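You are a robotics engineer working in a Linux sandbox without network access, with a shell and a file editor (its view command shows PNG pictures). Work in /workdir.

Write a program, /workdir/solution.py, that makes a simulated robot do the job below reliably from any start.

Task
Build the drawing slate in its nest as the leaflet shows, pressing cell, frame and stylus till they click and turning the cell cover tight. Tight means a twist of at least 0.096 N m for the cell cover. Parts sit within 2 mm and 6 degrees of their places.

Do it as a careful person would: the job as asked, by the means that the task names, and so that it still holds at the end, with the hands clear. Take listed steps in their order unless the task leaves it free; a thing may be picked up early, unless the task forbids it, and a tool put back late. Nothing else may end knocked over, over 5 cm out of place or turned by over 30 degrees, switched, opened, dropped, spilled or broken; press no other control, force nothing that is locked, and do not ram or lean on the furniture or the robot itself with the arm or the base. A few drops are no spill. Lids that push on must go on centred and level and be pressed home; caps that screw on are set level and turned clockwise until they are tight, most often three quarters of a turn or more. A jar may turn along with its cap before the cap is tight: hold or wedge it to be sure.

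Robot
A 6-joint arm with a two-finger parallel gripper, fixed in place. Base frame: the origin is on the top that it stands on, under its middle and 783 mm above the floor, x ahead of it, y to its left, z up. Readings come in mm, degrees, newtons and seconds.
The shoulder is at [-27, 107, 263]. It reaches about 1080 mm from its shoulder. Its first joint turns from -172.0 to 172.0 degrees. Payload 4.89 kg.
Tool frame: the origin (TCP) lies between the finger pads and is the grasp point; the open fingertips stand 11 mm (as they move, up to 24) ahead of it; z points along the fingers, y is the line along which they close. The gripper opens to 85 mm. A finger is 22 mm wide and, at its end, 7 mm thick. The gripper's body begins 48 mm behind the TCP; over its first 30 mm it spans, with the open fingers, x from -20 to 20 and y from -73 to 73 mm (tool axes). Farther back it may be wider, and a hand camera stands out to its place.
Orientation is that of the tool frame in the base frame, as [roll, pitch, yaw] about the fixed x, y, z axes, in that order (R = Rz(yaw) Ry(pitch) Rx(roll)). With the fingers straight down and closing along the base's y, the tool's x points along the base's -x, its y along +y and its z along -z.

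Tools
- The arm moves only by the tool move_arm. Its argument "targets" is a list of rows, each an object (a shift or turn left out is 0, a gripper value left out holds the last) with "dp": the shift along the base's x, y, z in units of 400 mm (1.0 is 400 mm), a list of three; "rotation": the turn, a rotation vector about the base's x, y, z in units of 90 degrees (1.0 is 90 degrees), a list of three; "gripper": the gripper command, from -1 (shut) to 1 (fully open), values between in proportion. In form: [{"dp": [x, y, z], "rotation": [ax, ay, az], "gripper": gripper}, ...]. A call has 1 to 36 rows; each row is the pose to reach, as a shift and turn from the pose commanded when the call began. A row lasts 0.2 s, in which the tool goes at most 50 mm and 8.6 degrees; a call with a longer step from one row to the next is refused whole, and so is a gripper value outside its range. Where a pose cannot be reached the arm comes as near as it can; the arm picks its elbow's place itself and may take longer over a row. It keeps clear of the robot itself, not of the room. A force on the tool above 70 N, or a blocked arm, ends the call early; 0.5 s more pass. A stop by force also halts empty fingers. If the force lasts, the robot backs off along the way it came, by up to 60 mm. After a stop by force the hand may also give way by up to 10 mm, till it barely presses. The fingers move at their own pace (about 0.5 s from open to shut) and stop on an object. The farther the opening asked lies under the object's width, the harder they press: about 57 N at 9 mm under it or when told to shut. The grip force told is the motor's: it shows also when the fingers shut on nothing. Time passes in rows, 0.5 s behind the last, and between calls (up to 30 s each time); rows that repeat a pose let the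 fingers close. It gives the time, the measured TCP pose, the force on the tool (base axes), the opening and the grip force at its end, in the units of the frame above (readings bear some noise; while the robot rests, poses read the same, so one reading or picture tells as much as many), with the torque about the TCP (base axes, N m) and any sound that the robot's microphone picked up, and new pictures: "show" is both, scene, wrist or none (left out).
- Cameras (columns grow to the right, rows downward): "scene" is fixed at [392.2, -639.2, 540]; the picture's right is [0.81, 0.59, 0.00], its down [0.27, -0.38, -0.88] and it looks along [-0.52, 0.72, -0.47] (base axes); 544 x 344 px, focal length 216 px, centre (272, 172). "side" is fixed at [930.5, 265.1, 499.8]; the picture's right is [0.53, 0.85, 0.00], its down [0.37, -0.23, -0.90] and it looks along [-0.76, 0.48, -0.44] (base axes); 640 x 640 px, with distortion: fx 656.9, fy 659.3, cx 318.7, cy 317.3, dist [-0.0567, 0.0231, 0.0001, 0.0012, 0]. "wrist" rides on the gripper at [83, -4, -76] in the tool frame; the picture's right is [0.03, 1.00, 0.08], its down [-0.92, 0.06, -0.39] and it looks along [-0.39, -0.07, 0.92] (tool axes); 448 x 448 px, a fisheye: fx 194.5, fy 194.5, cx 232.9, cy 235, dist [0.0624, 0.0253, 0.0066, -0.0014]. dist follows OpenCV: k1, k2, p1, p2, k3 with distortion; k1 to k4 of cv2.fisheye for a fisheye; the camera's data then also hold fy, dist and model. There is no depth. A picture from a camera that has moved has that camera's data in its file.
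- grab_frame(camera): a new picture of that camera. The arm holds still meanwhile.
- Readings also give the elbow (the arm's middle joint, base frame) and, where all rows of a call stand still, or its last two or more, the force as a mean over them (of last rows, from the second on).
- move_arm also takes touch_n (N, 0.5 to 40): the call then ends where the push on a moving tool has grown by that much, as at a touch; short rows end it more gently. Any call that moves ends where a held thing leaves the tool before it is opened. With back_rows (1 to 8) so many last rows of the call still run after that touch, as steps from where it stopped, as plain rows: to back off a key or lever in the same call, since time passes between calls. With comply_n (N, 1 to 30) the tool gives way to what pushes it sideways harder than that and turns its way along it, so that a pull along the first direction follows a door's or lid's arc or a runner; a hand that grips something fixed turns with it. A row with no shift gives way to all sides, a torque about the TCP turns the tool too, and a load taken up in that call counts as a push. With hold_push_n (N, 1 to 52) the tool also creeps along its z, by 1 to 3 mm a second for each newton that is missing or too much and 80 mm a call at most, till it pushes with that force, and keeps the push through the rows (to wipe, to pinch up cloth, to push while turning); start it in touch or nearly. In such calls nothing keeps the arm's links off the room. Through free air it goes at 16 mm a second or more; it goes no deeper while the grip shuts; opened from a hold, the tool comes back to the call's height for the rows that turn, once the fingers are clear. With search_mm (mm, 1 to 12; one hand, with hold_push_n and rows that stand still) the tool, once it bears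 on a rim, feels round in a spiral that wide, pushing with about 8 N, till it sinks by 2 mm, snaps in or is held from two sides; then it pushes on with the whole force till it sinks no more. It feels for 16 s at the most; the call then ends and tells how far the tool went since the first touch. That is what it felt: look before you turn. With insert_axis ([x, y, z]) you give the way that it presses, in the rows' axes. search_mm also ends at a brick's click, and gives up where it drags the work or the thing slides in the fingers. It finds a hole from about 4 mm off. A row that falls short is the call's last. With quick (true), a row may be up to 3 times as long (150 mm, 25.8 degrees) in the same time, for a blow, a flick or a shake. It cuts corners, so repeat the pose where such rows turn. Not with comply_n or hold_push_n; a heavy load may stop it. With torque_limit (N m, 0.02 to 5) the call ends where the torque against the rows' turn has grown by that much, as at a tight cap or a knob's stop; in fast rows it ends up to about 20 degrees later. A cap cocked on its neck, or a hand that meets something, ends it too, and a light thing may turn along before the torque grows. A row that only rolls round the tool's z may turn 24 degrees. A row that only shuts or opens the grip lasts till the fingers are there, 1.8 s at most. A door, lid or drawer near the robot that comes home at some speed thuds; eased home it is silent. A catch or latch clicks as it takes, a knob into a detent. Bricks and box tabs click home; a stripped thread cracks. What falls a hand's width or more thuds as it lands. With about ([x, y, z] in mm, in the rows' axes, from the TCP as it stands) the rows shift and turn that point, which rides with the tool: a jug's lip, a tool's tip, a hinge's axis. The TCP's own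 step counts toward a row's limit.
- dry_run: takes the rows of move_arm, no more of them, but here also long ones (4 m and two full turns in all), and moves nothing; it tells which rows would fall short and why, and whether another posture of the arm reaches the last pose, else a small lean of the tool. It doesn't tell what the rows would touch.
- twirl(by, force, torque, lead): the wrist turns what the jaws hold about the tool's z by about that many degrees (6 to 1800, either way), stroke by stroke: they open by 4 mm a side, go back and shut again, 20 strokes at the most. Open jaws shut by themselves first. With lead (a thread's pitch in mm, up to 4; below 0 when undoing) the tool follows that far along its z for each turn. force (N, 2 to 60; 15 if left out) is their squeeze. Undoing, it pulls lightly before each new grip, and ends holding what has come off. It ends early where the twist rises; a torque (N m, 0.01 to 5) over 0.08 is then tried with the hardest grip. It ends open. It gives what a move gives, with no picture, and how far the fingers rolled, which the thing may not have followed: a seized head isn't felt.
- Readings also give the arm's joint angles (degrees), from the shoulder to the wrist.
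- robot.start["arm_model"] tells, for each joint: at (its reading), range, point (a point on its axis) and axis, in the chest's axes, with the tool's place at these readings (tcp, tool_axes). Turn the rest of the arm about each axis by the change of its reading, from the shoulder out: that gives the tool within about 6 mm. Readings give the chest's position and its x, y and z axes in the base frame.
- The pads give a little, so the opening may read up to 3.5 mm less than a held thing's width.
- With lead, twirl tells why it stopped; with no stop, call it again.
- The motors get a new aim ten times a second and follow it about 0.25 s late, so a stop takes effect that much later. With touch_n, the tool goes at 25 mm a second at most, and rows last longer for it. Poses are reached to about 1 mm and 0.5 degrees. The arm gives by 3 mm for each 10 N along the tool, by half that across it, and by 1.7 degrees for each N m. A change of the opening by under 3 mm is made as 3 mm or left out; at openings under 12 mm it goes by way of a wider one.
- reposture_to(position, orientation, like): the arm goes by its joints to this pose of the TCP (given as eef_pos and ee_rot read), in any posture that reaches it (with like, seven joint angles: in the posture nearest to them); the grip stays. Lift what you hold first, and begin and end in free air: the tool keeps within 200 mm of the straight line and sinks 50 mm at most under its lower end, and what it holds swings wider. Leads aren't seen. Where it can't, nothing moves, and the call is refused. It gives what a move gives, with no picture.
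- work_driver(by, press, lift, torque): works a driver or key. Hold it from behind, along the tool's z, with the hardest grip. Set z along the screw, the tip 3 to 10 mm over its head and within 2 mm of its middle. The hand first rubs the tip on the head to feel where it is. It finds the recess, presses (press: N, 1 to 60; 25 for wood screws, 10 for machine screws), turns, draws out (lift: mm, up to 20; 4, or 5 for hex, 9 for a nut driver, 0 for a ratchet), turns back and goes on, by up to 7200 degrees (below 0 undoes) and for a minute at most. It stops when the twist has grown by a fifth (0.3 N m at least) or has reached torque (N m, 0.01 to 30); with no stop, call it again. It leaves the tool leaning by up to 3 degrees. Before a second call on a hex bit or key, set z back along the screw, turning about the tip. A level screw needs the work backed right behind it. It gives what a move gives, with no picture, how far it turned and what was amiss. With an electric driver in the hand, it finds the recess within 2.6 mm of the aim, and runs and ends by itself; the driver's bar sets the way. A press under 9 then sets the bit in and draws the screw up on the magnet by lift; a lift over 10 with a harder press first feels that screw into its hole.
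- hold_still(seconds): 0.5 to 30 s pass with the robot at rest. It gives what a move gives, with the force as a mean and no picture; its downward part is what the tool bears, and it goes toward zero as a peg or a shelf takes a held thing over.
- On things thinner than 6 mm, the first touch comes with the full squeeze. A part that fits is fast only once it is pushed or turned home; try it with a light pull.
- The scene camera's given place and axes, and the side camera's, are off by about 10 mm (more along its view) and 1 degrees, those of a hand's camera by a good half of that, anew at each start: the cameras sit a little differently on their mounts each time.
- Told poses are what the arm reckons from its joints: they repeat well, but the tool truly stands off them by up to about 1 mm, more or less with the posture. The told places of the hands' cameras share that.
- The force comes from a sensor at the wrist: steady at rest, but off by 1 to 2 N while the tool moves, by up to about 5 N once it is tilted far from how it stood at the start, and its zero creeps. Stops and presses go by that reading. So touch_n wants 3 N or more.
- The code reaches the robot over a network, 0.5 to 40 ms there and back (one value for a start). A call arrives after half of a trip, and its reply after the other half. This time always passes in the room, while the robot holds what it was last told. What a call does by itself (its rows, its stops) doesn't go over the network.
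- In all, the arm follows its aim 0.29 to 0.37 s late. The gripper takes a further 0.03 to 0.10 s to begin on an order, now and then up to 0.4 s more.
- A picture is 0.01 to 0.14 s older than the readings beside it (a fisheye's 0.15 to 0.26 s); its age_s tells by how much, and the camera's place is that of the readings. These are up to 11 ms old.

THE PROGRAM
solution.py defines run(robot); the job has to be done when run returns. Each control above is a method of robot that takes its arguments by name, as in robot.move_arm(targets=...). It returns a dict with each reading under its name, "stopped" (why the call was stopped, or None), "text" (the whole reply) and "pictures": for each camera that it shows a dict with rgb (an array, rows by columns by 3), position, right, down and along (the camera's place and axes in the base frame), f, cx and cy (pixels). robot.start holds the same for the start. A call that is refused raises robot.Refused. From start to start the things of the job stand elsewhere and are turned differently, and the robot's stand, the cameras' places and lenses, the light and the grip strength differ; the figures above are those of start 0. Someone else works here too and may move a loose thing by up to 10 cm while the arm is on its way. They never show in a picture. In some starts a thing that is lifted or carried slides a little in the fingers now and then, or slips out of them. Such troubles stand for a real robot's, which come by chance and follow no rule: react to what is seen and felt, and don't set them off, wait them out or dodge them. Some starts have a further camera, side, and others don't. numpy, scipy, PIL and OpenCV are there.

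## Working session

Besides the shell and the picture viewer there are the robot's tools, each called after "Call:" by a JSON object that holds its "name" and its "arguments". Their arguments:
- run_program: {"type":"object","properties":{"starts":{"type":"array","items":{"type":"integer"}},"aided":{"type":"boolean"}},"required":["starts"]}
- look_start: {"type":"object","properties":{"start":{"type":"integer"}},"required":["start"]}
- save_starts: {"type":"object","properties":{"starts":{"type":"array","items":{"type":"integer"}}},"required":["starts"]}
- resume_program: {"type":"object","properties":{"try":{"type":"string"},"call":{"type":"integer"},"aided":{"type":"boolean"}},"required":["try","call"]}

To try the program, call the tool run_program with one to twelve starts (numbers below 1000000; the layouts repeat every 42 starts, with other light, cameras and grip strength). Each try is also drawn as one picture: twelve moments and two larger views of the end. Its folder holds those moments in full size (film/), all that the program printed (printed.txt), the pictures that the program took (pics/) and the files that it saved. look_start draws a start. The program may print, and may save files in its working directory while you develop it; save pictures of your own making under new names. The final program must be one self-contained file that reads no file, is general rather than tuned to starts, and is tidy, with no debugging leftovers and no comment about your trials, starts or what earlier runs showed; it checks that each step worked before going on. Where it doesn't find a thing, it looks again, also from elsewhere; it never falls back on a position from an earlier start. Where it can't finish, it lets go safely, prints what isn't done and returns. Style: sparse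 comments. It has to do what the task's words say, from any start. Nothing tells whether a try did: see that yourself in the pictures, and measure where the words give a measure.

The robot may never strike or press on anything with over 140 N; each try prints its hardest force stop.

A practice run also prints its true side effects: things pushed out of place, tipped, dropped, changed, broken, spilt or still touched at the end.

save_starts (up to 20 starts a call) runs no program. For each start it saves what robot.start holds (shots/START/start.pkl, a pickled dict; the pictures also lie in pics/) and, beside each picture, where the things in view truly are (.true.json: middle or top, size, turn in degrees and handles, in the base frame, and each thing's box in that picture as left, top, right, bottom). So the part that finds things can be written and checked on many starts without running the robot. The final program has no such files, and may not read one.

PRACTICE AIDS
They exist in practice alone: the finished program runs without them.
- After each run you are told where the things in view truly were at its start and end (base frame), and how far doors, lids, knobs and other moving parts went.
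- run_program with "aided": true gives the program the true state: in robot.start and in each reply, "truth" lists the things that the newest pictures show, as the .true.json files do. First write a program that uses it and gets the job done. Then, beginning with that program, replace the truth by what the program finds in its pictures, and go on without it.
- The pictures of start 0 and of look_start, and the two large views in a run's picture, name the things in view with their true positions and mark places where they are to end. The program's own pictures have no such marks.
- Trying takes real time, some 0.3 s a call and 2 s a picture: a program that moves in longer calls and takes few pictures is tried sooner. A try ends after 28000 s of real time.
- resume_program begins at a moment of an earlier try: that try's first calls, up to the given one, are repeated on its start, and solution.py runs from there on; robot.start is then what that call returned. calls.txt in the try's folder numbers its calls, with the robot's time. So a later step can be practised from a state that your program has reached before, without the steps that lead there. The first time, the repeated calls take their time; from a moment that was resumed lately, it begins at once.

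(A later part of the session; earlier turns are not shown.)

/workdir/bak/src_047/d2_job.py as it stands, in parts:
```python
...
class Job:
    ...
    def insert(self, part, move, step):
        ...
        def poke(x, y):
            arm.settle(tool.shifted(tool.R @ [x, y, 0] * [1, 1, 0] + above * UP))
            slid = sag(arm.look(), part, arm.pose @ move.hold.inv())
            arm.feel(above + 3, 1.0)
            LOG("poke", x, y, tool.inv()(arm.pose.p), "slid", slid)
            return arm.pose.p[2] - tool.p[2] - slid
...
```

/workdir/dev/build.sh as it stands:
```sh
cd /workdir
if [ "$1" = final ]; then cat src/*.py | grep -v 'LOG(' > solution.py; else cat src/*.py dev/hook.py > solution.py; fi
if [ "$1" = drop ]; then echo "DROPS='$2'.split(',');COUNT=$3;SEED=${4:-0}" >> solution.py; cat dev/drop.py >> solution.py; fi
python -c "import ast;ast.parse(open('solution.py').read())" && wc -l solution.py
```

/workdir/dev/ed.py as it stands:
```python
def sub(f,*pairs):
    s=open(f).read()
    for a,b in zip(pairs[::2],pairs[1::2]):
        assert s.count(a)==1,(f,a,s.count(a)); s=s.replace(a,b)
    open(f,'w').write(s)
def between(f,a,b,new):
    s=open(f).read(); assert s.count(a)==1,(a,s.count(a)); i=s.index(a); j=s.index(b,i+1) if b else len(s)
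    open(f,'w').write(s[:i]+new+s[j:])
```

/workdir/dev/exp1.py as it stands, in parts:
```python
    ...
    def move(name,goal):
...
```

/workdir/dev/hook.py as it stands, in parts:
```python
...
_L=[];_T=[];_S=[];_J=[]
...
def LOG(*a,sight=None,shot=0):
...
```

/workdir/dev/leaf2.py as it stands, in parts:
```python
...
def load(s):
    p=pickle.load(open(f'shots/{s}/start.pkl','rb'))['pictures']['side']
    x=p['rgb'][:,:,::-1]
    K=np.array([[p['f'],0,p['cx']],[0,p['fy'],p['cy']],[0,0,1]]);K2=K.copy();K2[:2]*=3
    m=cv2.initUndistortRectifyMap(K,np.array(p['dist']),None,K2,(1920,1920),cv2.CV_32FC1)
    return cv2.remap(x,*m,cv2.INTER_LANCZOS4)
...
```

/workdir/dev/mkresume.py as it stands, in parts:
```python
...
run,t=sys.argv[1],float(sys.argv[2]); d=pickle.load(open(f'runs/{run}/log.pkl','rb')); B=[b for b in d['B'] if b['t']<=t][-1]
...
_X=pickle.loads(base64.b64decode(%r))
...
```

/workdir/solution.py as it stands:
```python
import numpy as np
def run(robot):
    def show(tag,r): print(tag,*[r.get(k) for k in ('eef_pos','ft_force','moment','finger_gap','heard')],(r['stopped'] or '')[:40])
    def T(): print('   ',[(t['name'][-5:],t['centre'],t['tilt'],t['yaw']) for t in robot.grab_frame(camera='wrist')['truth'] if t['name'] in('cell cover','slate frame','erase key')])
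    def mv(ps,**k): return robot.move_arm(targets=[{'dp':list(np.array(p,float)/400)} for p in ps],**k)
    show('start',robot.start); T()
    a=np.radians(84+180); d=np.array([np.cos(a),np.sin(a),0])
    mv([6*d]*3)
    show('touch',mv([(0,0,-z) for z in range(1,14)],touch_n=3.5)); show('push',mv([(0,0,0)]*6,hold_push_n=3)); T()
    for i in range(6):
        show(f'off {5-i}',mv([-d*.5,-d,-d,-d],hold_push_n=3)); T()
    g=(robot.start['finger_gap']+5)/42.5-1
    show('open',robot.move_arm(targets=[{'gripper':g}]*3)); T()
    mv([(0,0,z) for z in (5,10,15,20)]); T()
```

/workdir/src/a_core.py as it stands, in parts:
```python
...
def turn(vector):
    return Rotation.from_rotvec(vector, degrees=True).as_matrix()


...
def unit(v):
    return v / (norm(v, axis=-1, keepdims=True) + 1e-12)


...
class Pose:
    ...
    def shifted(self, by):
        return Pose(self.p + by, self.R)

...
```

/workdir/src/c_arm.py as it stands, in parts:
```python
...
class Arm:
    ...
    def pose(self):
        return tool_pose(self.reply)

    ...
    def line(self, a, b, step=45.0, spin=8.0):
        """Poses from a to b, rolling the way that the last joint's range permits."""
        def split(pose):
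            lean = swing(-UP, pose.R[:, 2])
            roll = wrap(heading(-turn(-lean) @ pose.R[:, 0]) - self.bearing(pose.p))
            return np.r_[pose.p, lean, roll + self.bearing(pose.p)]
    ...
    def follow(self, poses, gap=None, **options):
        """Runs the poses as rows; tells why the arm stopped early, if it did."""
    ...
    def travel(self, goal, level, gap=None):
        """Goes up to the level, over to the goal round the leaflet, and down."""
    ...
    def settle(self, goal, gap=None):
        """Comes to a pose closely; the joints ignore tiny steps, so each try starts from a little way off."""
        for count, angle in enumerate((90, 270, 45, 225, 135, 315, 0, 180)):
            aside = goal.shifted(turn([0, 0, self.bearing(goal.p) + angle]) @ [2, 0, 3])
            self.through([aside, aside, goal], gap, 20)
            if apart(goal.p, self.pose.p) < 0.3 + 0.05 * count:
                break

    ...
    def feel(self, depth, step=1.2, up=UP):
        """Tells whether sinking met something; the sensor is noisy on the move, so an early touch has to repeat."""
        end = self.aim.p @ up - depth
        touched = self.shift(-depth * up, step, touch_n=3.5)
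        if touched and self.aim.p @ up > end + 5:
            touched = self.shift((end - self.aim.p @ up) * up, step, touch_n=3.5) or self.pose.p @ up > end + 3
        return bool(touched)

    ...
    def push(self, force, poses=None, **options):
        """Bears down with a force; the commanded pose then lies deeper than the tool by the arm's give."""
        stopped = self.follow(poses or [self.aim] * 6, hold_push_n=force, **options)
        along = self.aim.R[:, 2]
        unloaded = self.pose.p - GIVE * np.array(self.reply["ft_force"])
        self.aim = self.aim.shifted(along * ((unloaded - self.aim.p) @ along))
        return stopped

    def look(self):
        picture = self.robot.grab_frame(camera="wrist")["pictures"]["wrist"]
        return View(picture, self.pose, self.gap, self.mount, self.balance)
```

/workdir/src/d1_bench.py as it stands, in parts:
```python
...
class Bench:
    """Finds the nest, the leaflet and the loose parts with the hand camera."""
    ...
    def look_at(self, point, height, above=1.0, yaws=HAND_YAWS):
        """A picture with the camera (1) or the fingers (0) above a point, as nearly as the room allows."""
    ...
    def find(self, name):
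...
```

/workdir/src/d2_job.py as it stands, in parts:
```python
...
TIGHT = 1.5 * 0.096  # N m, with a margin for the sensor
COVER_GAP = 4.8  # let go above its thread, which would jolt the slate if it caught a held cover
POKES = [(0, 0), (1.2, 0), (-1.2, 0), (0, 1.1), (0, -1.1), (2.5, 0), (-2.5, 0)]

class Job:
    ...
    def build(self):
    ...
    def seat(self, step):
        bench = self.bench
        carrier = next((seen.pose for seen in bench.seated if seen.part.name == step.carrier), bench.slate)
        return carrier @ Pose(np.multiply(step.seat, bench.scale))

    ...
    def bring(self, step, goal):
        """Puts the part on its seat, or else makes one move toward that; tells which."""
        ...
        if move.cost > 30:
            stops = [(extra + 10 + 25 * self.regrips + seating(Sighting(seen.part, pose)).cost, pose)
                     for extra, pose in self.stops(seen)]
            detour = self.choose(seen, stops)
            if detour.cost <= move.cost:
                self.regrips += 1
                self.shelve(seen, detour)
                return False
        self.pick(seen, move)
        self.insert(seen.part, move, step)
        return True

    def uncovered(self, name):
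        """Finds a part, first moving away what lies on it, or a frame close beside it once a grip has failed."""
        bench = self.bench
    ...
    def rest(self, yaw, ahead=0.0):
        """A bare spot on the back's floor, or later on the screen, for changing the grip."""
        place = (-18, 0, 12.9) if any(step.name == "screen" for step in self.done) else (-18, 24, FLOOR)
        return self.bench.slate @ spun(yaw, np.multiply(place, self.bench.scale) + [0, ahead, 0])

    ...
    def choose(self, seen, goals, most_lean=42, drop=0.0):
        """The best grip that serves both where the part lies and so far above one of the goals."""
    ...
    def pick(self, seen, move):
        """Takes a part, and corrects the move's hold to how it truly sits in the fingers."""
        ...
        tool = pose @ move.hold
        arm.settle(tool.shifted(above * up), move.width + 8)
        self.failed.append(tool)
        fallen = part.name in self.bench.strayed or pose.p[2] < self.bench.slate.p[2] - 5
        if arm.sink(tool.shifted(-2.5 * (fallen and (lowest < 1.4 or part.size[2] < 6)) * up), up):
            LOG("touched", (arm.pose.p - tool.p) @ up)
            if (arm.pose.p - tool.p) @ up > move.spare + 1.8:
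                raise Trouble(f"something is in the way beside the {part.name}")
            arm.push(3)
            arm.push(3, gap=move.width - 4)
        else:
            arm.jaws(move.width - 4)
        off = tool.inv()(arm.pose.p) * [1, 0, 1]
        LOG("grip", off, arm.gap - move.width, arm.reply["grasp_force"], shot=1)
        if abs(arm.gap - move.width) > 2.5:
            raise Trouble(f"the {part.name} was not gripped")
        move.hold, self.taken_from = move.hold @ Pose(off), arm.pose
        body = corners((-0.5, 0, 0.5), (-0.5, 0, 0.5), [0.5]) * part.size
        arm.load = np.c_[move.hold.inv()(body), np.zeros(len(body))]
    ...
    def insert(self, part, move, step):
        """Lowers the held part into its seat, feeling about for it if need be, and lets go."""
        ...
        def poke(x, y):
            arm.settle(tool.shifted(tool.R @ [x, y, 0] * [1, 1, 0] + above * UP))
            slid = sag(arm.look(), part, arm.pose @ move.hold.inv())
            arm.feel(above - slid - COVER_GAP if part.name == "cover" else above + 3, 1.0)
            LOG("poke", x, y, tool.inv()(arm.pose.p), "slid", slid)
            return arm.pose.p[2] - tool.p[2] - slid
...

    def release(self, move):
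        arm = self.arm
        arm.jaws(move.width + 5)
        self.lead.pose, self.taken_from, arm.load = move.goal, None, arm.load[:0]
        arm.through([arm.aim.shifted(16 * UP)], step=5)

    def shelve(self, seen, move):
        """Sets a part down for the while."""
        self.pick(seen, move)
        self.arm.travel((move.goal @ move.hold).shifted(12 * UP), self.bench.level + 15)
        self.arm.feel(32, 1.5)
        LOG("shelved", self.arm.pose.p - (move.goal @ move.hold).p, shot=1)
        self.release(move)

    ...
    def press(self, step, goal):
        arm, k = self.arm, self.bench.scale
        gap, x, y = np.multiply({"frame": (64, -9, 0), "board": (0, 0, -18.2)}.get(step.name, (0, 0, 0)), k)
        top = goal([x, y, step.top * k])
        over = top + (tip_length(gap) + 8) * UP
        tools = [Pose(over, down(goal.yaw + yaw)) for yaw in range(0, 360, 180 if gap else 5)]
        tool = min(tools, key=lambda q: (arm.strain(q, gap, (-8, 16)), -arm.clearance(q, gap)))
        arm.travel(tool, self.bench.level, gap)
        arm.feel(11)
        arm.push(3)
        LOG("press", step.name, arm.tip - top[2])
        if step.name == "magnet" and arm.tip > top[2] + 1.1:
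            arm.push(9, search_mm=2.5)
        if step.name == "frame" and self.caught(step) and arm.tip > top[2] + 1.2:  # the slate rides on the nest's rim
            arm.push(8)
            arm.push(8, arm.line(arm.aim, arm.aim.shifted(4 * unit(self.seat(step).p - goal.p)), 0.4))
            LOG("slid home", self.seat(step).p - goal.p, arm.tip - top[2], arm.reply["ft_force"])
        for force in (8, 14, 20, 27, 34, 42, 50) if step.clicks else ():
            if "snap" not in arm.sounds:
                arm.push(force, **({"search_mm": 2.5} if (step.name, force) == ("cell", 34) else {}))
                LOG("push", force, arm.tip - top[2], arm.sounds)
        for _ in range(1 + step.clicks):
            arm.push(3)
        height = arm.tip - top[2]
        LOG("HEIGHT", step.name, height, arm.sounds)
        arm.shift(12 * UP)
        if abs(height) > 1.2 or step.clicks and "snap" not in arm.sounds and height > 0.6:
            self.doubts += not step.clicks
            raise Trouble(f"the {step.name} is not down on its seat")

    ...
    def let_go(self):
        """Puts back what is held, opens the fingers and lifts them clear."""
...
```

```bash
cd /workdir && cat > dev/e.py <<'EOF'
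from ed import *
sub('src/d2_job.py',
'''COVER_GAP = 4.8  # let go above its thread, which would jolt the slate if it caught a held cover
''','',
'''            arm.feel(above - slid - COVER_GAP if part.name == "cover" else above + 3, 1.0)
''','''            arm.feel(above + 3, 1.0)
''',
'''        self.pick(seen, move)
        self.insert(seen.part, move, step)
''','''        self.pick(seen, move)
        if step.name == "cover":
            self.slide_in(move)
        else:
            self.insert(seen.part, move, step)
''',
'''    def release(self, move):
''','''    def slide_in(self, move):
        """Slides the held cover along the frame into its hole; met from above, its thread would jerk the slate up."""
        arm, way = self.arm, 5.5 * self.bench.slate.R[:, 0]
        beside = (move.goal @ move.hold).shifted(10 * UP - way)
        arm.travel(beside.shifted(5 * UP), self.bench.level)
        arm.settle(beside)
        LOG("beside", arm.gap - move.width, shot=1)
        arm.feel(13, 1.0)
        arm.slide(3, way)
        LOG("slid in", (move.goal @ move.hold).inv()(arm.pose.p), arm.reply["ft_force"], arm.reply["moment"])
        self.release(move)

    def release(self, move):
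''',
'''            arm.push(8)
            arm.push(8, arm.line(arm.aim, arm.aim.shifted(4 * unit(self.seat(step).p - goal.p)), 0.4))
''','''            arm.slide(8, 4 * unit(self.seat(step).p - goal.p))
''',
'''            arm.push(3)
            arm.push(3, arm.line(arm.aim, arm.aim.shifted(shift), 1.5), touch_n=10)
''','''            arm.slide(3, shift, 1.5, touch_n=10)
''')
sub('src/c_arm.py','''    def look(self):
''','''    def slide(self, force, by, step=0.4, **options):
        self.push(force)
        self.push(force, self.line(self.aim, self.aim.shifted(by), step), **options)

    def look(self):
''')
EOF
python dev/e.py; cat > dev/exp_cov2.py <<'EOF'

def _build(self):
    self.bench=Bench(self.arm); arm=self.arm; step=self.todo[0]; goal=self.seat(step); out=[]; rng=np.random.default_rng(SEED)
    self.bench.leads['cover'][0].pose=Pose(_X['B']['seen']['p'])
    def T():
        self.bench.look_at(goal.p,55); t={x['name']:x for x in _L[-1]['truth']}; k=t['erase key']; c=t['cell cover']
        return 'k%d/%d c%d/%d f%d/%d'%(k['yaw'],k['tilt'],c['centre'][2],c['tilt'],sum(t['slate frame']['centre']),t['slate frame']['tilt'])
    out.append(T()); thr=arm.through
    def undo(poses,gap=None,step=45.):
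        if self.taken_from and step==5:
            arm.through=thr; a=arm.aim; q=Pose(a.p+.5*UP,turn([0,0,60])@a.R); thr([q]); arm.follow([q.shifted(z*UP) for z in (1,2,3,4,5,6)]); thr([q.shifted(12*UP)],step=3)
        return thr(poses,gap,step)
    for i in range(N):
        x,y=rng.uniform(-1,1,2).round(1)
        self.arm.sounds,self.failed="",[]; self.regrips,self.doubts,self.drags,self.threaded,self.righted=0,2,0,False,False; self.bench.strayed=set()
        try:
            self.bring(step,goal@Pose([x,y,0])); out.append(f'{x},{y} '+''.join([t for t in _T if ' slid in ' in t][-1].split('slid in')[-1].split(']')[:2])+' '+T()+arm.sounds)
            if int(out[-1].split(' f')[1].split('/')[1][:1])>1: break
            seen=self.bench.find('cover'); arm.through=undo; self.shelve(seen,self.choose(seen,[(0,self.rest(37*i))]+[(20,self.rest(y)) for y in range(0,360,30)]))
        except Trouble as e: out.append(str(e)); self.let_go()
        arm.through=thr
    print('\n'.join(out))
Job.build=_build
EOF
cat > dev/mkexp.sh <<'EOF'
# RUN N SEED
cd /workdir; sh dev/build.sh >/dev/null; T=$(grep -m1 "inspect cover" runs/$1/log.txt | awk '{print $1+0.6}'); python dev/mkresume.py $1 $T; echo "N=$2;SEED=$3" >> solution.py; cat dev/exp_cov2.py >> solution.py
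EOF
sh dev/mkexp.sh 080_start8405 14 1
```

```text
414
```

Call:
{"name": "resume_program", "arguments": {"try": "080_start8405", "call": 414, "aided": true}}

```text
start 8405: the program ran to its end; ended at 807 s after 37 calls; force stops 0; side effects: none; picture: runs/086_start8405/film.png
truly, at the start (base frame, mm): round magnet middle [176.0, 652.0, 16.0], turned -91.0 degrees; round magnet middle [210.0, 868.0, 16.0], turned -121.0 degrees; slate circuit board middle [124.0, 553.0, 16.0], turned -132.0 degrees; erase key middle [248.0, 801.0, 6.0], turned -146.0 degrees; lock slider middle [176.0, 629.0, 15.0], turned 173.0 degrees; screen panel middle [110.0, 436.0, 16.0], turned 66.0 degrees; coin cell middle [188.0, 757.0, 15.0], turned 58.0 degrees; slate frame middle [11.0, 542.0, 16.0], turned 133.0 degrees; cell cover middle [223.0, 889.0, 13.0], turned 75.0 degrees; stylus middle [61.0, 320.0, 4.0], turned -171.0 degrees
truly, at the end (base frame, mm): round magnet middle [40.0, 697.0, 13.0], turned -102.0 degrees; round magnet middle [44.0, 742.0, 13.0], turned -122.0 degrees; slate circuit board middle [49.0, 791.0, 17.0], turned 84.0 degrees; erase key middle [67.0, 789.0, 23.0], turned -76.0 degrees; lock slider middle [84.0, 750.0, 19.0], turned -96.0 degrees; screen panel middle [43.0, 720.0, 19.0], turned 84.0 degrees; coin cell middle [34.0, 793.0, 18.0], turned 89.0 degrees; slate frame middle [44.0, 738.0, 24.0], turned 84.0 degrees; cell cover middle [223.0, 889.0, 13.0], turned 75.0 degrees; stylus middle [61.0, 320.0, 4.0], turned -171.0 degrees; slate back middle [44.0, 738.0, 14.0], turned 84.0 degrees; small parts board middle [193.0, 785.0, 6.0], turned 81.0 degrees; slate parts board middle [77.0, 488.0, 9.0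], turned 83.0 degrees; slate leaflet middle [62.0, 1079.0, 140.0], turned 85.0 degrees; battery middle [-245.0, 586.0, 9.0], turned -92.0 degrees; battery middle [-242.0, 916.0, 9.0], turned -101.0 degrees
Stopped: list index out of range. Not done: frame.
troubles 0
```

```bash
cd /workdir && cat > dev/mkexp.sh <<'EOF'
# RUN N SEED
cd /workdir; sh dev/build.sh >/dev/null; T=$(python -c "import pickle;print([b['t'] for b in pickle.load(open('runs/$1/log.pkl','rb'))['B'] if b['seen']['name']=='cover'][0])"); python dev/mkresume.py $1 $T; echo "N=$2;SEED=$3" >> solution.py; cat dev/exp_cov2.py >> solution.py
EOF
sh dev/mkexp.sh 077_start4225 14 1; sh dev/mkexp.sh 080_start8402 14 1; sh dev/mkexp.sh 080_start8405 14 1; grep -n "inspect cover" runs/080_start8405/log.txt
```

```text
406
419
418
95:  754 #94 inspect cover [-172.48 -71.35 -5.82] -2.48 0.00 [0.34 0.45] False
96:  763 #96 inspect cover [ 168.54 -162.1 -1.43] -9.24 0.00 [0.58 0.59] False
102:  818 #101 inspect cover [54.01 15.32 15.35] -75.36 0.00 [0.7 0.15 0.64] False
```

Call:
{"name": "resume_program", "arguments": {"try": "080_start8405", "call": 418, "aided": true}}

```text
start 8405: the program ran to its end; ended at 968 s after 121 calls; force stops 0; side effects: none; picture: runs/087_start8405/film.png
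truly, at the start (base frame, mm): round magnet middle [176.0, 652.0, 16.0], turned -91.0 degrees; round magnet middle [210.0, 868.0, 16.0], turned -121.0 degrees; slate circuit board middle [124.0, 553.0, 16.0], turned -132.0 degrees; erase key middle [248.0, 801.0, 6.0], turned -146.0 degrees; lock slider middle [176.0, 629.0, 15.0], turned 173.0 degrees; screen panel middle [110.0, 436.0, 16.0], turned 66.0 degrees; coin cell middle [188.0, 757.0, 15.0], turned 58.0 degrees; slate frame middle [11.0, 542.0, 16.0], turned 133.0 degrees; cell cover middle [223.0, 889.0, 13.0], turned 75.0 degrees; stylus middle [61.0, 320.0, 4.0], turned -171.0 degrees
truly, at the end (base frame, mm): slate circuit board middle [16.0, 770.0, 28.0], turned -3.0 degrees; erase key middle [14.0, 753.0, 34.0], turned -170.0 degrees; lock slider middle [-25.0, 737.0, 24.0], turned 174.0 degrees; screen panel middle [-55.0, 778.0, 18.0], turned -6.0 degrees; coin cell middle [17.0, 786.0, 29.0], turned 2.0 degrees; slate frame middle [-37.0, 776.0, 26.0], turned -6.0 degrees; cell cover middle [16.0, 786.0, 41.0], turned -120.0 degrees; stylus middle [61.0, 320.0, 4.0], turned -171.0 degrees; small parts board middle [193.0, 785.0, 6.0], turned 81.0 degrees; slate parts board middle [77.0, 488.0, 9.0], turned 83.0 degrees; slate back middle [-36.0, 776.0, 17.0], turned -6.0 degrees; battery middle [-245.0, 586.0, 9.0], turned -92.0 degrees; toy handle number two middle [-256.0, 587.0, 6.0], turned -92.0 degrees; slate leaflet middle [62.0, 1079.0, 140.0], turned 85.0 degrees; front shell middle [-256.0, 542.0, 9.0], turned 86.0 degrees; battery lead middle [-280.0, 567.0, 16.0]
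k-75/0 c13/0 f807/0
0.0,0.9  [ 0.31 -0.32 -1.86 [1.3, -0.9, 3.5 k-78/0 c30/0 f806/0
-0.7,0.9  [-0.1 -0.48 -9.64 [1.0, -0.1, 0.5 k-165/10 c42/10 f771/10
the cover is no longer there
-0.4,-0.2  [ -0.16 0. -10.19 [0.5, -0.1, 0.9 k-166/9 c42/9 f765/9
troubles 0
```

```bash
cd /workdir && sh dev/build.sh
```

```text
1788 solution.py
```

Call:
{"name": "run_program", "arguments": {"starts": [8412,8402,8405,8403,8404,8406,8409,8423,8426,8427,8430,8431]}}

```text
start 8412: the program ran to its end; ended at 979 s after 517 calls; force stops 0; side effects: none; picture: runs/088_start8412/film.png
truly, at the start (base frame, mm): round magnet middle [284.0, 914.0, 10.0], turned 92.0 degrees; round magnet middle [303.0, 828.0, 10.0], turned 77.0 degrees; slate circuit board middle [298.0, 549.0, 12.0], turned 116.0 degrees; erase key middle [359.0, 811.0, 2.0], turned -127.0 degrees; lock slider middle [329.0, 663.0, 4.0], turned -163.0 degrees; screen panel middle [320.0, 431.0, 12.0], turned 77.0 degrees; coin cell middle [326.0, 729.0, 9.0], turned 118.0 degrees; slate frame middle [143.0, 443.0, 13.0], turned 147.0 degrees; cell cover middle [336.0, 874.0, 2.0], turned 84.0 degrees; stylus middle [264.0, 744.0, -1.0], turned -97.0 degrees; toy handle number two middle [-78.0, 526.0, 1.0], turned -76.0 degrees; battery middle [-67.0, 529.0, 5.0], turned -76.0 degrees; front shell middle [-66.0, 484.0, 5.0], turned 102.0 degrees; front shell middle [-158.0, 802.0, 5.0], turned 93.0 degrees; foam tray middle [-421.0, 526.0, 19.0], turned -78.0 degrees; battery middle [-153.0, 847.0, 5.0], turned -85.0 degrees
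truly, at the end (base frame, mm): round magnet middle [171.0, 757.0, 9.0], turned 41.0 degrees; round magnet middle [179.0, 710.0, 9.0], turned 121.0 degrees; slate circuit board middle [162.0, 808.0, 14.0], turned 98.0 degrees; erase key middle [181.0, 811.0, 20.0], turned -123.0 degrees; lock slider middle [208.0, 776.0, 15.0], turned -80.0 degrees; screen panel middle [176.0, 734.0, 15.0], turned 100.0 degrees; coin cell middle [146.0, 806.0, 15.0], turned 102.0 degrees; slate frame middle [172.0, 753.0, 20.0], turned 100.0 degrees; cell cover middle [146.0, 806.0, 26.0], turned 75.0 degrees; stylus middle [137.0, 727.0, 26.0], turned 100.0 degrees; slate back middle [172.0, 753.0, 11.0], turned 100.0 degrees; small parts board middle [300.0, 847.0, 1.0], turned 101.0 degrees; slate parts board middle [278.0, 468.0, 5.0], turned 103.0 degrees; slate leaflet middle [113.0, 1061.0, 129.0], turned 99.0 degrees; battery middle [-67.0, 529.0, 5.0], turned -76.0 degrees; toy handle number two middle [-78.0, 526.0, 1.0], turned -76.0 degrees
troubles 0

start 8402: the program ran to its end; ended at 1097 s after 586 calls; force stops 0; side effects: none; picture: runs/088_start8402/film.png
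truly, at the start (base frame, mm): round magnet middle [469.0, -509.0, 15.0], turned 115.0 degrees; round magnet middle [624.0, -648.0, 15.0], turned -49.0 degrees; slate circuit board middle [432.0, -404.0, 15.0], turned 132.0 degrees; erase key middle [613.0, -310.0, 5.0], turned 75.0 degrees; lock slider middle [640.0, -601.0, 2.0], turned 142.0 degrees; screen panel middle [353.0, -319.0, 15.0], turned 128.0 degrees; coin cell middle [549.0, -578.0, 14.0], turned 155.0 degrees; slate frame middle [476.0, -217.0, 17.0], turned -92.0 degrees; cell cover middle [603.0, -701.0, 5.0], turned -35.0 degrees; stylus middle [256.0, -386.0, 2.0], turned 150.0 degrees; front shell middle [626.0, -90.0, 8.0], turned -38.0 degrees; battery middle [656.0, -125.0, 8.0], turned 144.0 degrees; toy handle number two middle [662.0, -116.0, 4.0], turned 144.0 degrees
truly, at the end (base frame, mm): round magnet middle [620.0, -452.0, 12.0], turned -174.0 degrees; round magnet middle [585.0, -423.0, 12.0], turned -150.0 degrees; slate circuit board middle [657.0, -485.0, 16.0], turned -39.0 degrees; erase key middle [645.0, -500.0, 22.0], turned 57.0 degrees; lock slider middle [604.0, -490.0, 18.0], turned 140.0 degrees; screen panel middle [602.0, -438.0, 18.0], turned 139.0 degrees; coin cell middle [667.0, -473.0, 17.0], turned -175.0 degrees; slate frame middle [616.0, -450.0, 23.0], turned -40.0 degrees; cell cover middle [668.0, -473.0, 28.0], turned -17.0 degrees; stylus middle [627.0, -409.0, 28.0], turned -40.0 degrees; slate back middle [616.0, -450.0, 13.0], turned -40.0 degrees; small parts board middle [566.0, -594.0, 5.0], turned -40.0 degrees; slate parts board middle [409.0, -332.0, 8.0], turned -46.0 degrees; slate leaflet middle [872.0, -655.0, 134.0], turned -40.0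 degrees; battery middle [656.0, -125.0, 8.0], turned 144.0 degrees; toy handle number two middle [662.0, -116.0, 4.0], turned 144.0 degrees
Trying the slider again: something is in the way beside the slider.
troubles 1

start 8405: the program ran to its end; ended at 1093 s after 597 calls; force stops 0; side effects: none; picture: runs/088_start8405/film.png
truly, at the start (base frame, mm): round magnet middle [176.0, 652.0, 16.0], turned -91.0 degrees; round magnet middle [210.0, 868.0, 16.0], turned -121.0 degrees; slate circuit board middle [124.0, 553.0, 16.0], turned -132.0 degrees; erase key middle [248.0, 801.0, 6.0], turned -146.0 degrees; lock slider middle [176.0, 629.0, 15.0], turned 173.0 degrees; screen panel middle [110.0, 436.0, 16.0], turned 66.0 degrees; coin cell middle [188.0, 757.0, 15.0], turned 58.0 degrees; slate frame middle [11.0, 542.0, 16.0], turned 133.0 degrees; cell cover middle [223.0, 889.0, 13.0], turned 75.0 degrees; stylus middle [61.0, 320.0, 4.0], turned -171.0 degrees
truly, at the end (base frame, mm): round magnet middle [41.0, 697.0, 13.0], turned -107.0 degrees; round magnet middle [46.0, 742.0, 13.0], turned -127.0 degrees; slate circuit board middle [50.0, 791.0, 17.0], turned 85.0 degrees; erase key middle [69.0, 790.0, 23.0], turned -154.0 degrees; lock slider middle [85.0, 751.0, 19.0], turned -96.0 degrees; screen panel middle [44.0, 720.0, 19.0], turned 84.0 degrees; coin cell middle [35.0, 793.0, 18.0], turned 99.0 degrees; slate frame middle [45.0, 738.0, 24.0], turned 84.0 degrees; cell cover middle [35.0, 793.0, 28.0], turned 46.0 degrees; stylus middle [7.0, 724.0, 29.0], turned 84.0 degrees; slate back middle [45.0, 738.0, 14.0], turned 84.0 degrees; small parts board middle [193.0, 785.0, 6.0], turned 81.0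 degrees; slate parts board middle [77.0, 488.0, 9.0], turned 83.0 degrees; battery middle [-245.0, 586.0, 9.0], turned -92.0 degrees; toy handle number two middle [-256.0, 587.0, 6.0], turned -92.0 degrees; front shell middle [-256.0, 542.0, 9.0], turned 86.0 degrees
Trying the stylus again: the stylus is off its seat.
troubles 1

start 8403: the program ran to its end; ended at 939 s after 516 calls; force stops 0; side effects: none; picture: runs/088_start8403/film.png
truly, at the start (base frame, mm): round magnet middle [777.0, -63.0, 14.0], turned 24.0 degrees; round magnet middle [948.0, 52.0, 14.0], turned 41.0 degrees; slate circuit board middle [622.0, -76.0, 15.0], turned -144.0 degrees; erase key middle [983.0, 69.0, 11.0], turned -82.0 degrees; lock slider middle [661.0, 24.0, 8.0], turned -137.0 degrees; screen panel middle [522.0, -133.0, 15.0], turned -167.0 degrees; coin cell middle [859.0, -6.0, 13.0], turned 14.0 degrees; slate frame middle [499.0, -13.0, 19.0], turned -71.0 degrees; cell cover middle [958.0, -7.0, 6.0], turned -149.0 degrees; stylus middle [712.0, -140.0, 3.0], turned 62.0 degrees; battery middle [449.0, 237.0, 9.0], turned -145.0 degrees; toy handle number two middle [443.0, 246.0, 6.0], turned -145.0 degrees; front shell middle [407.0, 220.0, 9.0], turned 33.0 degrees; slate parts board middle [548.0, -79.0, 8.0], turned 27.0 degrees; slate back middle [744.0, 95.0, 13.0], turned 31.0 degrees; front shell middle [671.0, 421.0, 9.0], turned 24.0 degrees
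truly, at the end (base frame, mm): round magnet middle [747.0, 97.0, 12.0], turned 92.0 degrees; round magnet middle [712.0, 76.0, 12.0], turned 72.0 degrees; slate circuit board middle [786.0, 121.0, 16.0], turned 31.0 degrees; erase key middle [795.0, 106.0, 21.0], turned -83.0 degrees; lock slider middle [775.0, 72.0, 17.0], turned -149.0 degrees; screen panel middle [729.0, 86.0, 17.0], turned -149.0 degrees; coin cell middle [779.0, 133.0, 17.0], turned 44.0 degrees; slate frame middle [744.0, 95.0, 22.0], turned 31.0 degrees; cell cover middle [779.0, 133.0, 27.0], turned -148.0 degrees; stylus middle [712.0, 115.0, 27.0], turned 31.0 degrees; slate back middle [744.0, 95.0, 13.0], turned 31.0 degrees; small parts board middle [880.0, 10.0, 6.0], turned 33.0 degrees; slate parts board middle [548.0, -79.0, 8.0], turned 27.0 degrees; slate leaflet middle [1016.0, 278.0, 131.0], turned 30.0 degrees; toy handle number two middle [443.0, 246.0, 6.0], turned -145.0 degrees; front shell middle [407.0, 220.0, 9.0], turned 33.0 degrees
Trying the screen again: it slipped out of the fingers.
troubles 1

start 8404: the program ran to its end; ended at 885 s after 486 calls; force stops 0; side effects: none; picture: runs/088_start8404/film.png
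truly, at the start (base frame, mm): round magnet middle [927.0, 33.0, 14.0], turned -176.0 degrees; round magnet middle [823.0, 24.0, 14.0], turned -158.0 degrees; slate circuit board middle [624.0, 126.0, 14.0], turned -161.0 degrees; erase key middle [807.0, 73.0, 5.0], turned 172.0 degrees; lock slider middle [694.0, 135.0, 7.0], turned -126.0 degrees; screen panel middle [517.0, 86.0, 14.0], turned -149.0 degrees; coin cell middle [725.0, 12.0, 13.0], turned 18.0 degrees; slate frame middle [538.0, 212.0, 13.0], turned 136.0 degrees; cell cover middle [961.0, -22.0, 5.0], turned 165.0 degrees; stylus middle [572.0, -54.0, 2.0], turned 0.0 degrees; front shell middle [545.0, 420.0, 8.0], turned 8.0 degrees; battery middle [590.0, 418.0, 8.0], turned -170.0 degrees; toy handle number two middle [589.0, 429.0, 4.0], turned -170.0 degrees; slate parts board middle [545.0, 136.0, 7.0], turned 20.0 degrees; slate back middle [796.0, 164.0, 12.0], turned 6.0 degrees
truly, at the end (base frame, mm): round magnet middle [799.0, 164.0, 11.0], turned -110.0 degrees; round magnet middle [757.0, 160.0, 11.0], turned -128.0 degrees; slate circuit board middle [847.0, 169.0, 15.0], turned 6.0 degrees; erase key middle [848.0, 151.0, 21.0], turned 143.0 degrees; lock slider middle [814.0, 129.0, 17.0], turned -175.0 degrees; screen panel middle [778.0, 162.0, 17.0], turned -175.0 degrees; coin cell middle [845.0, 184.0, 16.0], turned 165.0 degrees; slate frame middle [796.0, 164.0, 21.0], turned 5.0 degrees; cell cover middle [845.0, 183.0, 26.0], turned 84.0 degrees; stylus middle [775.0, 197.0, 27.0], turned 5.0 degrees; slate back middle [796.0, 164.0, 12.0], turned 5.0 degrees; small parts board middle [850.0, 28.0, 5.0], turned 7.0 degrees; slate parts board middle [545.0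, 136.0, 7.0], turned 20.0 degrees; slate leaflet middle [1103.0, 204.0, 127.0], turned 1.0 degrees; toy handle number two middle [589.0, 429.0, 4.0], turned -170.0 degrees; front shell middle [870.0, 489.0, 8.0], turned -1.0 degrees
troubles 0

start 8406: the program ran to its end; ended at 829 s after 463 calls; force stops 0; side effects: none; picture: runs/088_start8406/film.png
truly, at the start (base frame, mm): round magnet middle [658.0, 43.0, 9.0], turned -147.0 degrees; round magnet middle [741.0, 100.0, 9.0], turned -157.0 degrees; slate circuit board middle [548.0, 12.0, 9.0], turned 39.0 degrees; erase key middle [798.0, 125.0, 5.0], turned -133.0 degrees; lock slider middle [683.0, 130.0, 2.0], turned 75.0 degrees; screen panel middle [477.0, -61.0, 9.0], turned 26.0 degrees; coin cell middle [819.0, 163.0, 8.0], turned -165.0 degrees; slate frame middle [453.0, 81.0, 8.0], turned -39.0 degrees; cell cover middle [771.0, 58.0, 0.0], turned -72.0 degrees; stylus middle [498.0, -159.0, 3.0], turned 87.0 degrees; slate parts board middle [482.0, -11.0, 2.0], turned 48.0 degrees; slate back middle [635.0, 204.0, 7.0], turned 44.0 degrees; small parts board middle [758.0, 118.0, 0.0], turned 38.0 degrees; battery middle [317.0, 277.0, 4.0], turned -132.0 degrees; front shell middle [280.0, 251.0, 4.0], turned 46.0 degrees; toy handle number two middle [308.0, 285.0, 0.0], turned -132.0 degrees
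truly, at the end (base frame, mm): round magnet middle [639.0, 207.0, 6.0], turned -101.0 degrees; round magnet middle [609.0, 179.0, 6.0], turned -80.0 degrees; slate circuit board middle [672.0, 238.0, 10.0], turned 43.0 degrees; erase key middle [683.0, 226.0, 15.0], turned -164.0 degrees; lock slider middle [671.0, 189.0, 11.0], turned 44.0 degrees; screen panel middle [624.0, 193.0, 11.0], turned 44.0 degrees; coin cell middle [662.0, 248.0, 11.0], turned -168.0 degrees; slate frame middle [636.0, 204.0, 16.0], turned 44.0 degrees; cell cover middle [661.0, 248.0, 20.0], turned -65.0 degrees; stylus middle [600.0, 217.0, 21.0], turned 44.0 degrees; small parts board middle [758.0, 118.0, 0.0], turned 38.0 degrees; slate back middle [636.0, 204.0, 7.0], turned 44.0 degrees; slate parts board middle [482.0, -11.0, 2.0], turned 48.0 degrees; slate leaflet middle [858.0, 431.0, 127.0], turned 47.0 degrees; toy handle number two middle [308.0, 285.0, 0.0], turned -132.0 degrees; front shell middle [280.0, 251.0, 4.0], turned 46.0 degrees
troubles 0

start 8409: the program ran to its end; ended at 961 s after 524 calls; force stops 0; side effects: none; picture: runs/088_start8409/film.png
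truly, at the start (base frame, mm): round magnet middle [195.0, 637.0, 7.0], turned 94.0 degrees; round magnet middle [196.0, 746.0, 7.0], turned 115.0 degrees; slate circuit board middle [104.0, 557.0, 8.0], turned 54.0 degrees; erase key middle [255.0, 890.0, -2.0], turned 28.0 degrees; lock slider middle [192.0, 622.0, 6.0], turned -10.0 degrees; screen panel middle [93.0, 436.0, 8.0], turned -97.0 degrees; coin cell middle [195.0, 855.0, 6.0], turned -107.0 degrees; slate frame middle [-44.0, 481.0, 13.0], turned 63.0 degrees; cell cover middle [208.0, 781.0, 4.0], turned -105.0 degrees; stylus middle [156.0, 536.0, 2.0], turned -85.0 degrees; slate parts board middle [56.0, 486.0, 1.0], turned 84.0 degrees; slate back middle [42.0, 732.0, 7.0], turned 86.0 degrees; battery middle [-243.0, 573.0, 1.0], turned -90.0 degrees; front shell middle [-253.0, 529.0, 1.0], turned 88.0 degrees; toy handle number two middle [-255.0, 573.0, -3.0], turned -90.0 degrees; small parts board middle [193.0, 772.0, -2.0], turned 89.0 degrees
truly, at the end (base frame, mm): round magnet middle [42.0, 736.0, 5.0], turned -9.0 degrees; round magnet middle [39.0, 690.0, 5.0], turned 147.0 degrees; slate circuit board middle [47.0, 788.0, 10.0], turned 85.0 degrees; erase key middle [66.0, 786.0, 16.0], turned 151.0 degrees; lock slider middle [83.0, 746.0, 11.0], turned 86.0 degrees; screen panel middle [40.0, 714.0, 11.0], turned -95.0 degrees; coin cell middle [30.0, 789.0, 11.0], turned 176.0 degrees; slate frame middle [42.0, 732.0, 16.0], turned 86.0 degrees; cell cover middle [30.0, 789.0, 21.0], turned -173.0 degrees; stylus middle [2.0, 716.0, 22.0], turned 86.0 degrees; slate back middle [42.0, 732.0, 7.0], turned 86.0 degrees; small parts board middle [194.0, 772.0, -2.0],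 turned 89.0 degrees; slate parts board middle [56.0, 486.0, 1.0], turned 84.0 degrees; battery middle [-243.0, 573.0, 1.0], turned -90.0 degrees; toy handle number two middle [-255.0, 573.0, -3.0], turned -90.0 degrees; front shell middle [-266.0, 860.0, 1.0], turned 79.0 degrees
Trying the magnet again: the magnet was not gripped.
troubles 1

start 8423: the program ran to its end; ended at 886 s after 494 calls; force stops 0; side effects: none; picture: runs/088_start8423/film.png
truly, at the start (base frame, mm): round magnet middle [171.0, 690.0, 11.0], turned 72.0 degrees; round magnet middle [192.0, 899.0, 11.0], turned -92.0 degrees; slate circuit board middle [88.0, 570.0, 13.0], turned 80.0 degrees; erase key middle [217.0, 762.0, 3.0], turned -160.0 degrees; lock slider middle [201.0, 808.0, 11.0], turned 117.0 degrees; screen panel middle [81.0, 453.0, 13.0], turned 69.0 degrees; coin cell middle [179.0, 797.0, 11.0], turned 80.0 degrees; slate frame middle [-84.0, 477.0, 13.0], turned 122.0 degrees; cell cover middle [189.0, 834.0, 9.0], turned -49.0 degrees; stylus middle [109.0, 646.0, 0.0], turned 171.0 degrees; slate parts board middle [49.0, 500.0, 6.0], turned 87.0 degrees; small parts board middle [184.0, 823.0, 3.0], turned 85.0 degrees; slate back middle [37.0, 781.0, 11.0], turned 85.0 degrees
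truly, at the end (base frame, mm): round magnet middle [34.0, 740.0, 10.0], turned 46.0 degrees; round magnet middle [38.0, 785.0, 10.0], turned -109.0 degrees; slate circuit board middle [42.0, 836.0, 14.0], turned 85.0 degrees; erase key middle [61.0, 834.0, 20.0], turned -125.0 degrees; lock slider middle [78.0, 794.0, 16.0], turned 85.0 degrees; screen panel middle [36.0, 763.0, 16.0], turned 85.0 degrees; coin cell middle [26.0, 837.0, 15.0], turned 54.0 degrees; slate frame middle [37.0, 781.0, 21.0], turned 85.0 degrees; cell cover middle [26.0, 838.0, 26.0], turned -36.0 degrees; stylus middle [-2.0, 766.0, 27.0], turned 85.0 degrees; slate back middle [37.0, 781.0, 11.0], turned 85.0 degrees; small parts board middle [184.0, 823.0, 3.0], turned 85.0 degrees; battery middle [-251.0, 626.0, 7.0], turned -91.0 degrees; slate parts board middle [49.0, 500.0, 6.0], turned 87.0 degrees; toy handle number two middle [-263.0, 627.0, 3.0], turned -91.0 degrees; front shell middle [-261.0, 582.0, 7.0], turned 87.0 degrees
troubles 0

start 8426: the program ran to its end; ended at 898 s after 487 calls; force stops 0; side effects: none; picture: runs/088_start8426/film.png
truly, at the start (base frame, mm): round magnet middle [231.0, 866.0, 14.0], turned -116.0 degrees; round magnet middle [215.0, 763.0, 14.0], turned 69.0 degrees; slate circuit board middle [123.0, 541.0, 16.0], turned 77.0 degrees; erase key middle [192.0, 609.0, 6.0], turned -148.0 degrees; lock slider middle [276.0, 855.0, 8.0], turned -166.0 degrees; screen panel middle [101.0, 418.0, 15.0], turned -93.0 degrees; coin cell middle [196.0, 664.0, 13.0], turned -128.0 degrees; slate frame middle [-54.0, 498.0, 15.0], turned -109.0 degrees; cell cover middle [138.0, 696.0, 8.0], turned -128.0 degrees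; stylus middle [188.0, 365.0, 9.0], turned -83.0 degrees
truly, at the end (base frame, mm): round magnet middle [72.0, 773.0, 12.0], turned -33.0 degrees; round magnet middle [64.0, 729.0, 12.0], turned 163.0 degrees; slate circuit board middle [81.0, 822.0, 17.0], turned 81.0 degrees; erase key middle [99.0, 819.0, 22.0], turned -145.0 degrees; lock slider middle [112.0, 778.0, 18.0], turned -100.0 degrees; screen panel middle [67.0, 751.0, 18.0], turned -100.0 degrees; coin cell middle [65.0, 824.0, 18.0], turned -82.0 degrees; slate frame middle [71.0, 769.0, 23.0], turned 80.0 degrees; cell cover middle [65.0, 824.0, 28.0], turned -77.0 degrees; stylus middle [31.0, 757.0, 29.0], turned 80.0 degrees; slate back middle [71.0, 769.0, 14.0], turned 80.0 degrees; small parts board middle [215.0, 789.0, 5.0], turned 81.0 degrees; slate parts board middle [77.0, 470.0, 8.0], turned 81.0 degrees; slate leaflet middle [107.0, 1091.0, 123.0], turned 79.0 degrees
Trying the screen again: it slipped out of the fingers.
Trying the cover again: it slipped out of the fingers.
troubles 2

start 8427: the program ran to its end; ended at 932 s after 510 calls; force stops 0; side effects: none; picture: runs/088_start8427/film.png
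truly, at the start (base frame, mm): round magnet middle [708.0, 54.0, 12.0], turned -138.0 degrees; round magnet middle [786.0, 106.0, 12.0], turned 37.0 degrees; slate circuit board middle [588.0, 6.0, 13.0], turned -111.0 degrees; erase key middle [784.0, 168.0, 2.0], turned -61.0 degrees; lock slider middle [691.0, 90.0, 5.0], turned 42.0 degrees; screen panel middle [493.0, -65.0, 13.0], turned 48.0 degrees; coin cell middle [862.0, 163.0, 11.0], turned 52.0 degrees; slate frame middle [459.0, 116.0, 10.0], turned -43.0 degrees; cell cover middle [921.0, 138.0, 3.0], turned -72.0 degrees; stylus middle [528.0, -149.0, 6.0], turned -142.0 degrees; slate back middle [662.0, 188.0, 11.0], turned 42.0 degrees; slate parts board middle [506.0, -5.0, 5.0], turned 38.0 degrees; small parts board middle [804.0, 120.0, 2.0], turned 37.0 degrees
truly, at the end (base frame, mm): round magnet middle [665.0, 190.0, 9.0], turned -75.0 degrees; round magnet middle [630.0, 159.0, 9.0], turned 85.0 degrees; slate circuit board middle [702.0, 225.0, 14.0], turned 42.0 degrees; erase key middle [715.0, 211.0, 20.0], turned -117.0 degrees; lock slider middle [701.0, 169.0, 16.0], turned 42.0 degrees; screen panel middle [648.0, 175.0, 16.0], turned 42.0 degrees; coin cell middle [691.0, 237.0, 15.0], turned 42.0 degrees; slate frame middle [662.0, 187.0, 21.0], turned 42.0 degrees; cell cover middle [692.0, 237.0, 26.0], turned -131.0 degrees; stylus middle [622.0, 203.0, 27.0], turned 42.0 degrees; slate back middle [662.0, 187.0, 11.0], turned 42.0 degrees; small parts board middle [804.0, 120.0, 2.0], turned 37.0 degrees; slate parts board middle [506.0, -5.0, 5.0], turned 38.0 degrees; slate leaflet middle [901.0, 401.0, 123.0], turned 41.0 degrees; battery middle [345.0, 269.0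, 6.0], turned -134.0 degrees; toy handle number two middle [337.0, 277.0, 2.0], turned -134.0 degrees
troubles 0

start 8430: the program ran to its end; ended at 985 s after 523 calls; force stops 0; side effects: none; picture: runs/088_start8430/film.png
truly, at the start (base frame, mm): round magnet middle [820.0, -60.0, 12.0], turned 1.0 degrees; round magnet middle [1011.0, -55.0, 12.0], turned -13.0 degrees; slate circuit board middle [644.0, 20.0, 11.0], turned 1.0 degrees; erase key middle [961.0, -61.0, 8.0], turned -38.0 degrees; lock slider middle [884.0, 1.0, 4.0], turned -156.0 degrees; screen panel middle [535.0, 3.0, 11.0], turned 7.0 degrees; coin cell middle [912.0, -62.0, 11.0], turned 12.0 degrees; slate frame middle [672.0, 160.0, 6.0], turned 103.0 degrees; cell cover middle [942.0, -118.0, 2.0], turned -109.0 degrees; stylus middle [625.0, -123.0, 0.0], turned 168.0 degrees; slate parts board middle [573.0, 44.0, 4.0], turned 5.0 degrees
truly, at the end (base frame, mm): round magnet middle [810.0, 69.0, 8.0], turned 3.0 degrees; round magnet middle [852.0, 72.0, 8.0], turned -20.0 degrees; slate circuit board middle [899.0, 74.0, 12.0], turned 3.0 degrees; erase key middle [900.0, 57.0, 18.0], turned -80.0 degrees; lock slider middle [865.0, 36.0, 14.0], turned -177.0 degrees; screen panel middle [832.0, 70.0, 14.0], turned 3.0 degrees; coin cell middle [898.0, 89.0, 13.0], turned 34.0 degrees; slate frame middle [848.0, 71.0, 18.0], turned 3.0 degrees; cell cover middle [898.0, 89.0, 23.0], turned -132.0 degrees; stylus middle [829.0, 105.0, 24.0], turned 3.0 degrees; slate back middle [848.0, 71.0, 10.0], turned 3.0 degrees; small parts board middle [938.0, -59.0, 3.0], turned 1.0 degrees; slate parts board middle [573.0, 44.0, 4.0], turned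 5.0 degrees; slate leaflet middle [1143.0, 102.0, 119.0], turned 6.0 degrees; battery middle [655.0, 335.0, 6.0], turned -173.0 degrees; toy handle number two middle [654.0, 346.0, 2.0], turned -173.0 degrees
troubles 0

start 8431: the program ran to its end; ended at 915 s after 506 calls; force stops 0; side effects: none; picture: runs/088_start8431/film.png
truly, at the start (base frame, mm): round magnet middle [863.0, 86.0, 10.0], turned -144.0 degrees; round magnet middle [791.0, 26.0, 10.0], turned 45.0 degrees; slate circuit board middle [568.0, -54.0, 10.0], turned -153.0 degrees; erase key middle [666.0, 10.0, 1.0], turned 171.0 degrees; lock slider middle [897.0, 113.0, 9.0], turned 18.0 degrees; screen panel middle [483.0, -121.0, 10.0], turned 45.0 degrees; coin cell middle [716.0, -38.0, 9.0], turned -129.0 degrees; slate frame middle [471.0, 5.0, 14.0], turned -142.0 degrees; cell cover middle [713.0, 53.0, 1.0], turned -49.0 degrees; stylus middle [810.0, -16.0, -1.0], turned 42.0 degrees; battery middle [364.0, 241.0, 4.0], turned -139.0 degrees; toy handle number two middle [356.0, 249.0, 1.0], turned -139.0 degrees; front shell middle [324.0, 219.0, 5.0], turned 39.0 degrees; front shell middle [565.0, 447.0, 5.0], turned 30.0 degrees; battery middle [607.0, 463.0, 4.0], turned -148.0 degrees; toy handle number three middle [601.0, 473.0, 1.0], turned -148.0 degrees
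truly, at the end (base frame, mm): round magnet middle [641.0, 108.0, 7.0], turned -84.0 degrees; round magnet middle [675.0, 134.0, 7.0], turned 97.0 degrees; slate circuit board middle [712.0, 162.0, 11.0], turned 37.0 degrees; erase key middle [723.0, 148.0, 17.0], turned 173.0 degrees; lock slider middle [706.0, 112.0, 13.0], turned 37.0 degrees; screen panel middle [658.0, 121.0, 13.0], turned 37.0 degrees; coin cell middle [703.0, 174.0, 12.0], turned -126.0 degrees; slate frame middle [672.0, 132.0, 17.0], turned 37.0 degrees; cell cover middle [703.0, 174.0, 22.0], turned -99.0 degrees; stylus middle [637.0, 149.0, 23.0], turned 37.0 degrees; slate back middle [672.0, 132.0, 9.0], turned 37.0 degrees; small parts board middle [805.0, 41.0, 1.0], turned 40.0 degrees; slate parts board middle [495.0, -69.0, 3.0], turned 36.0 degrees; slate leaflet middle [928.0, 336.0, 131.0], turned 37.0 degrees; battery middle [364.0, 241.0, 4.0], turned -139.0 degrees; toy handle number two middle [356.0, 249.0, 1.0], turned -139.0 degrees
troubles 0
```

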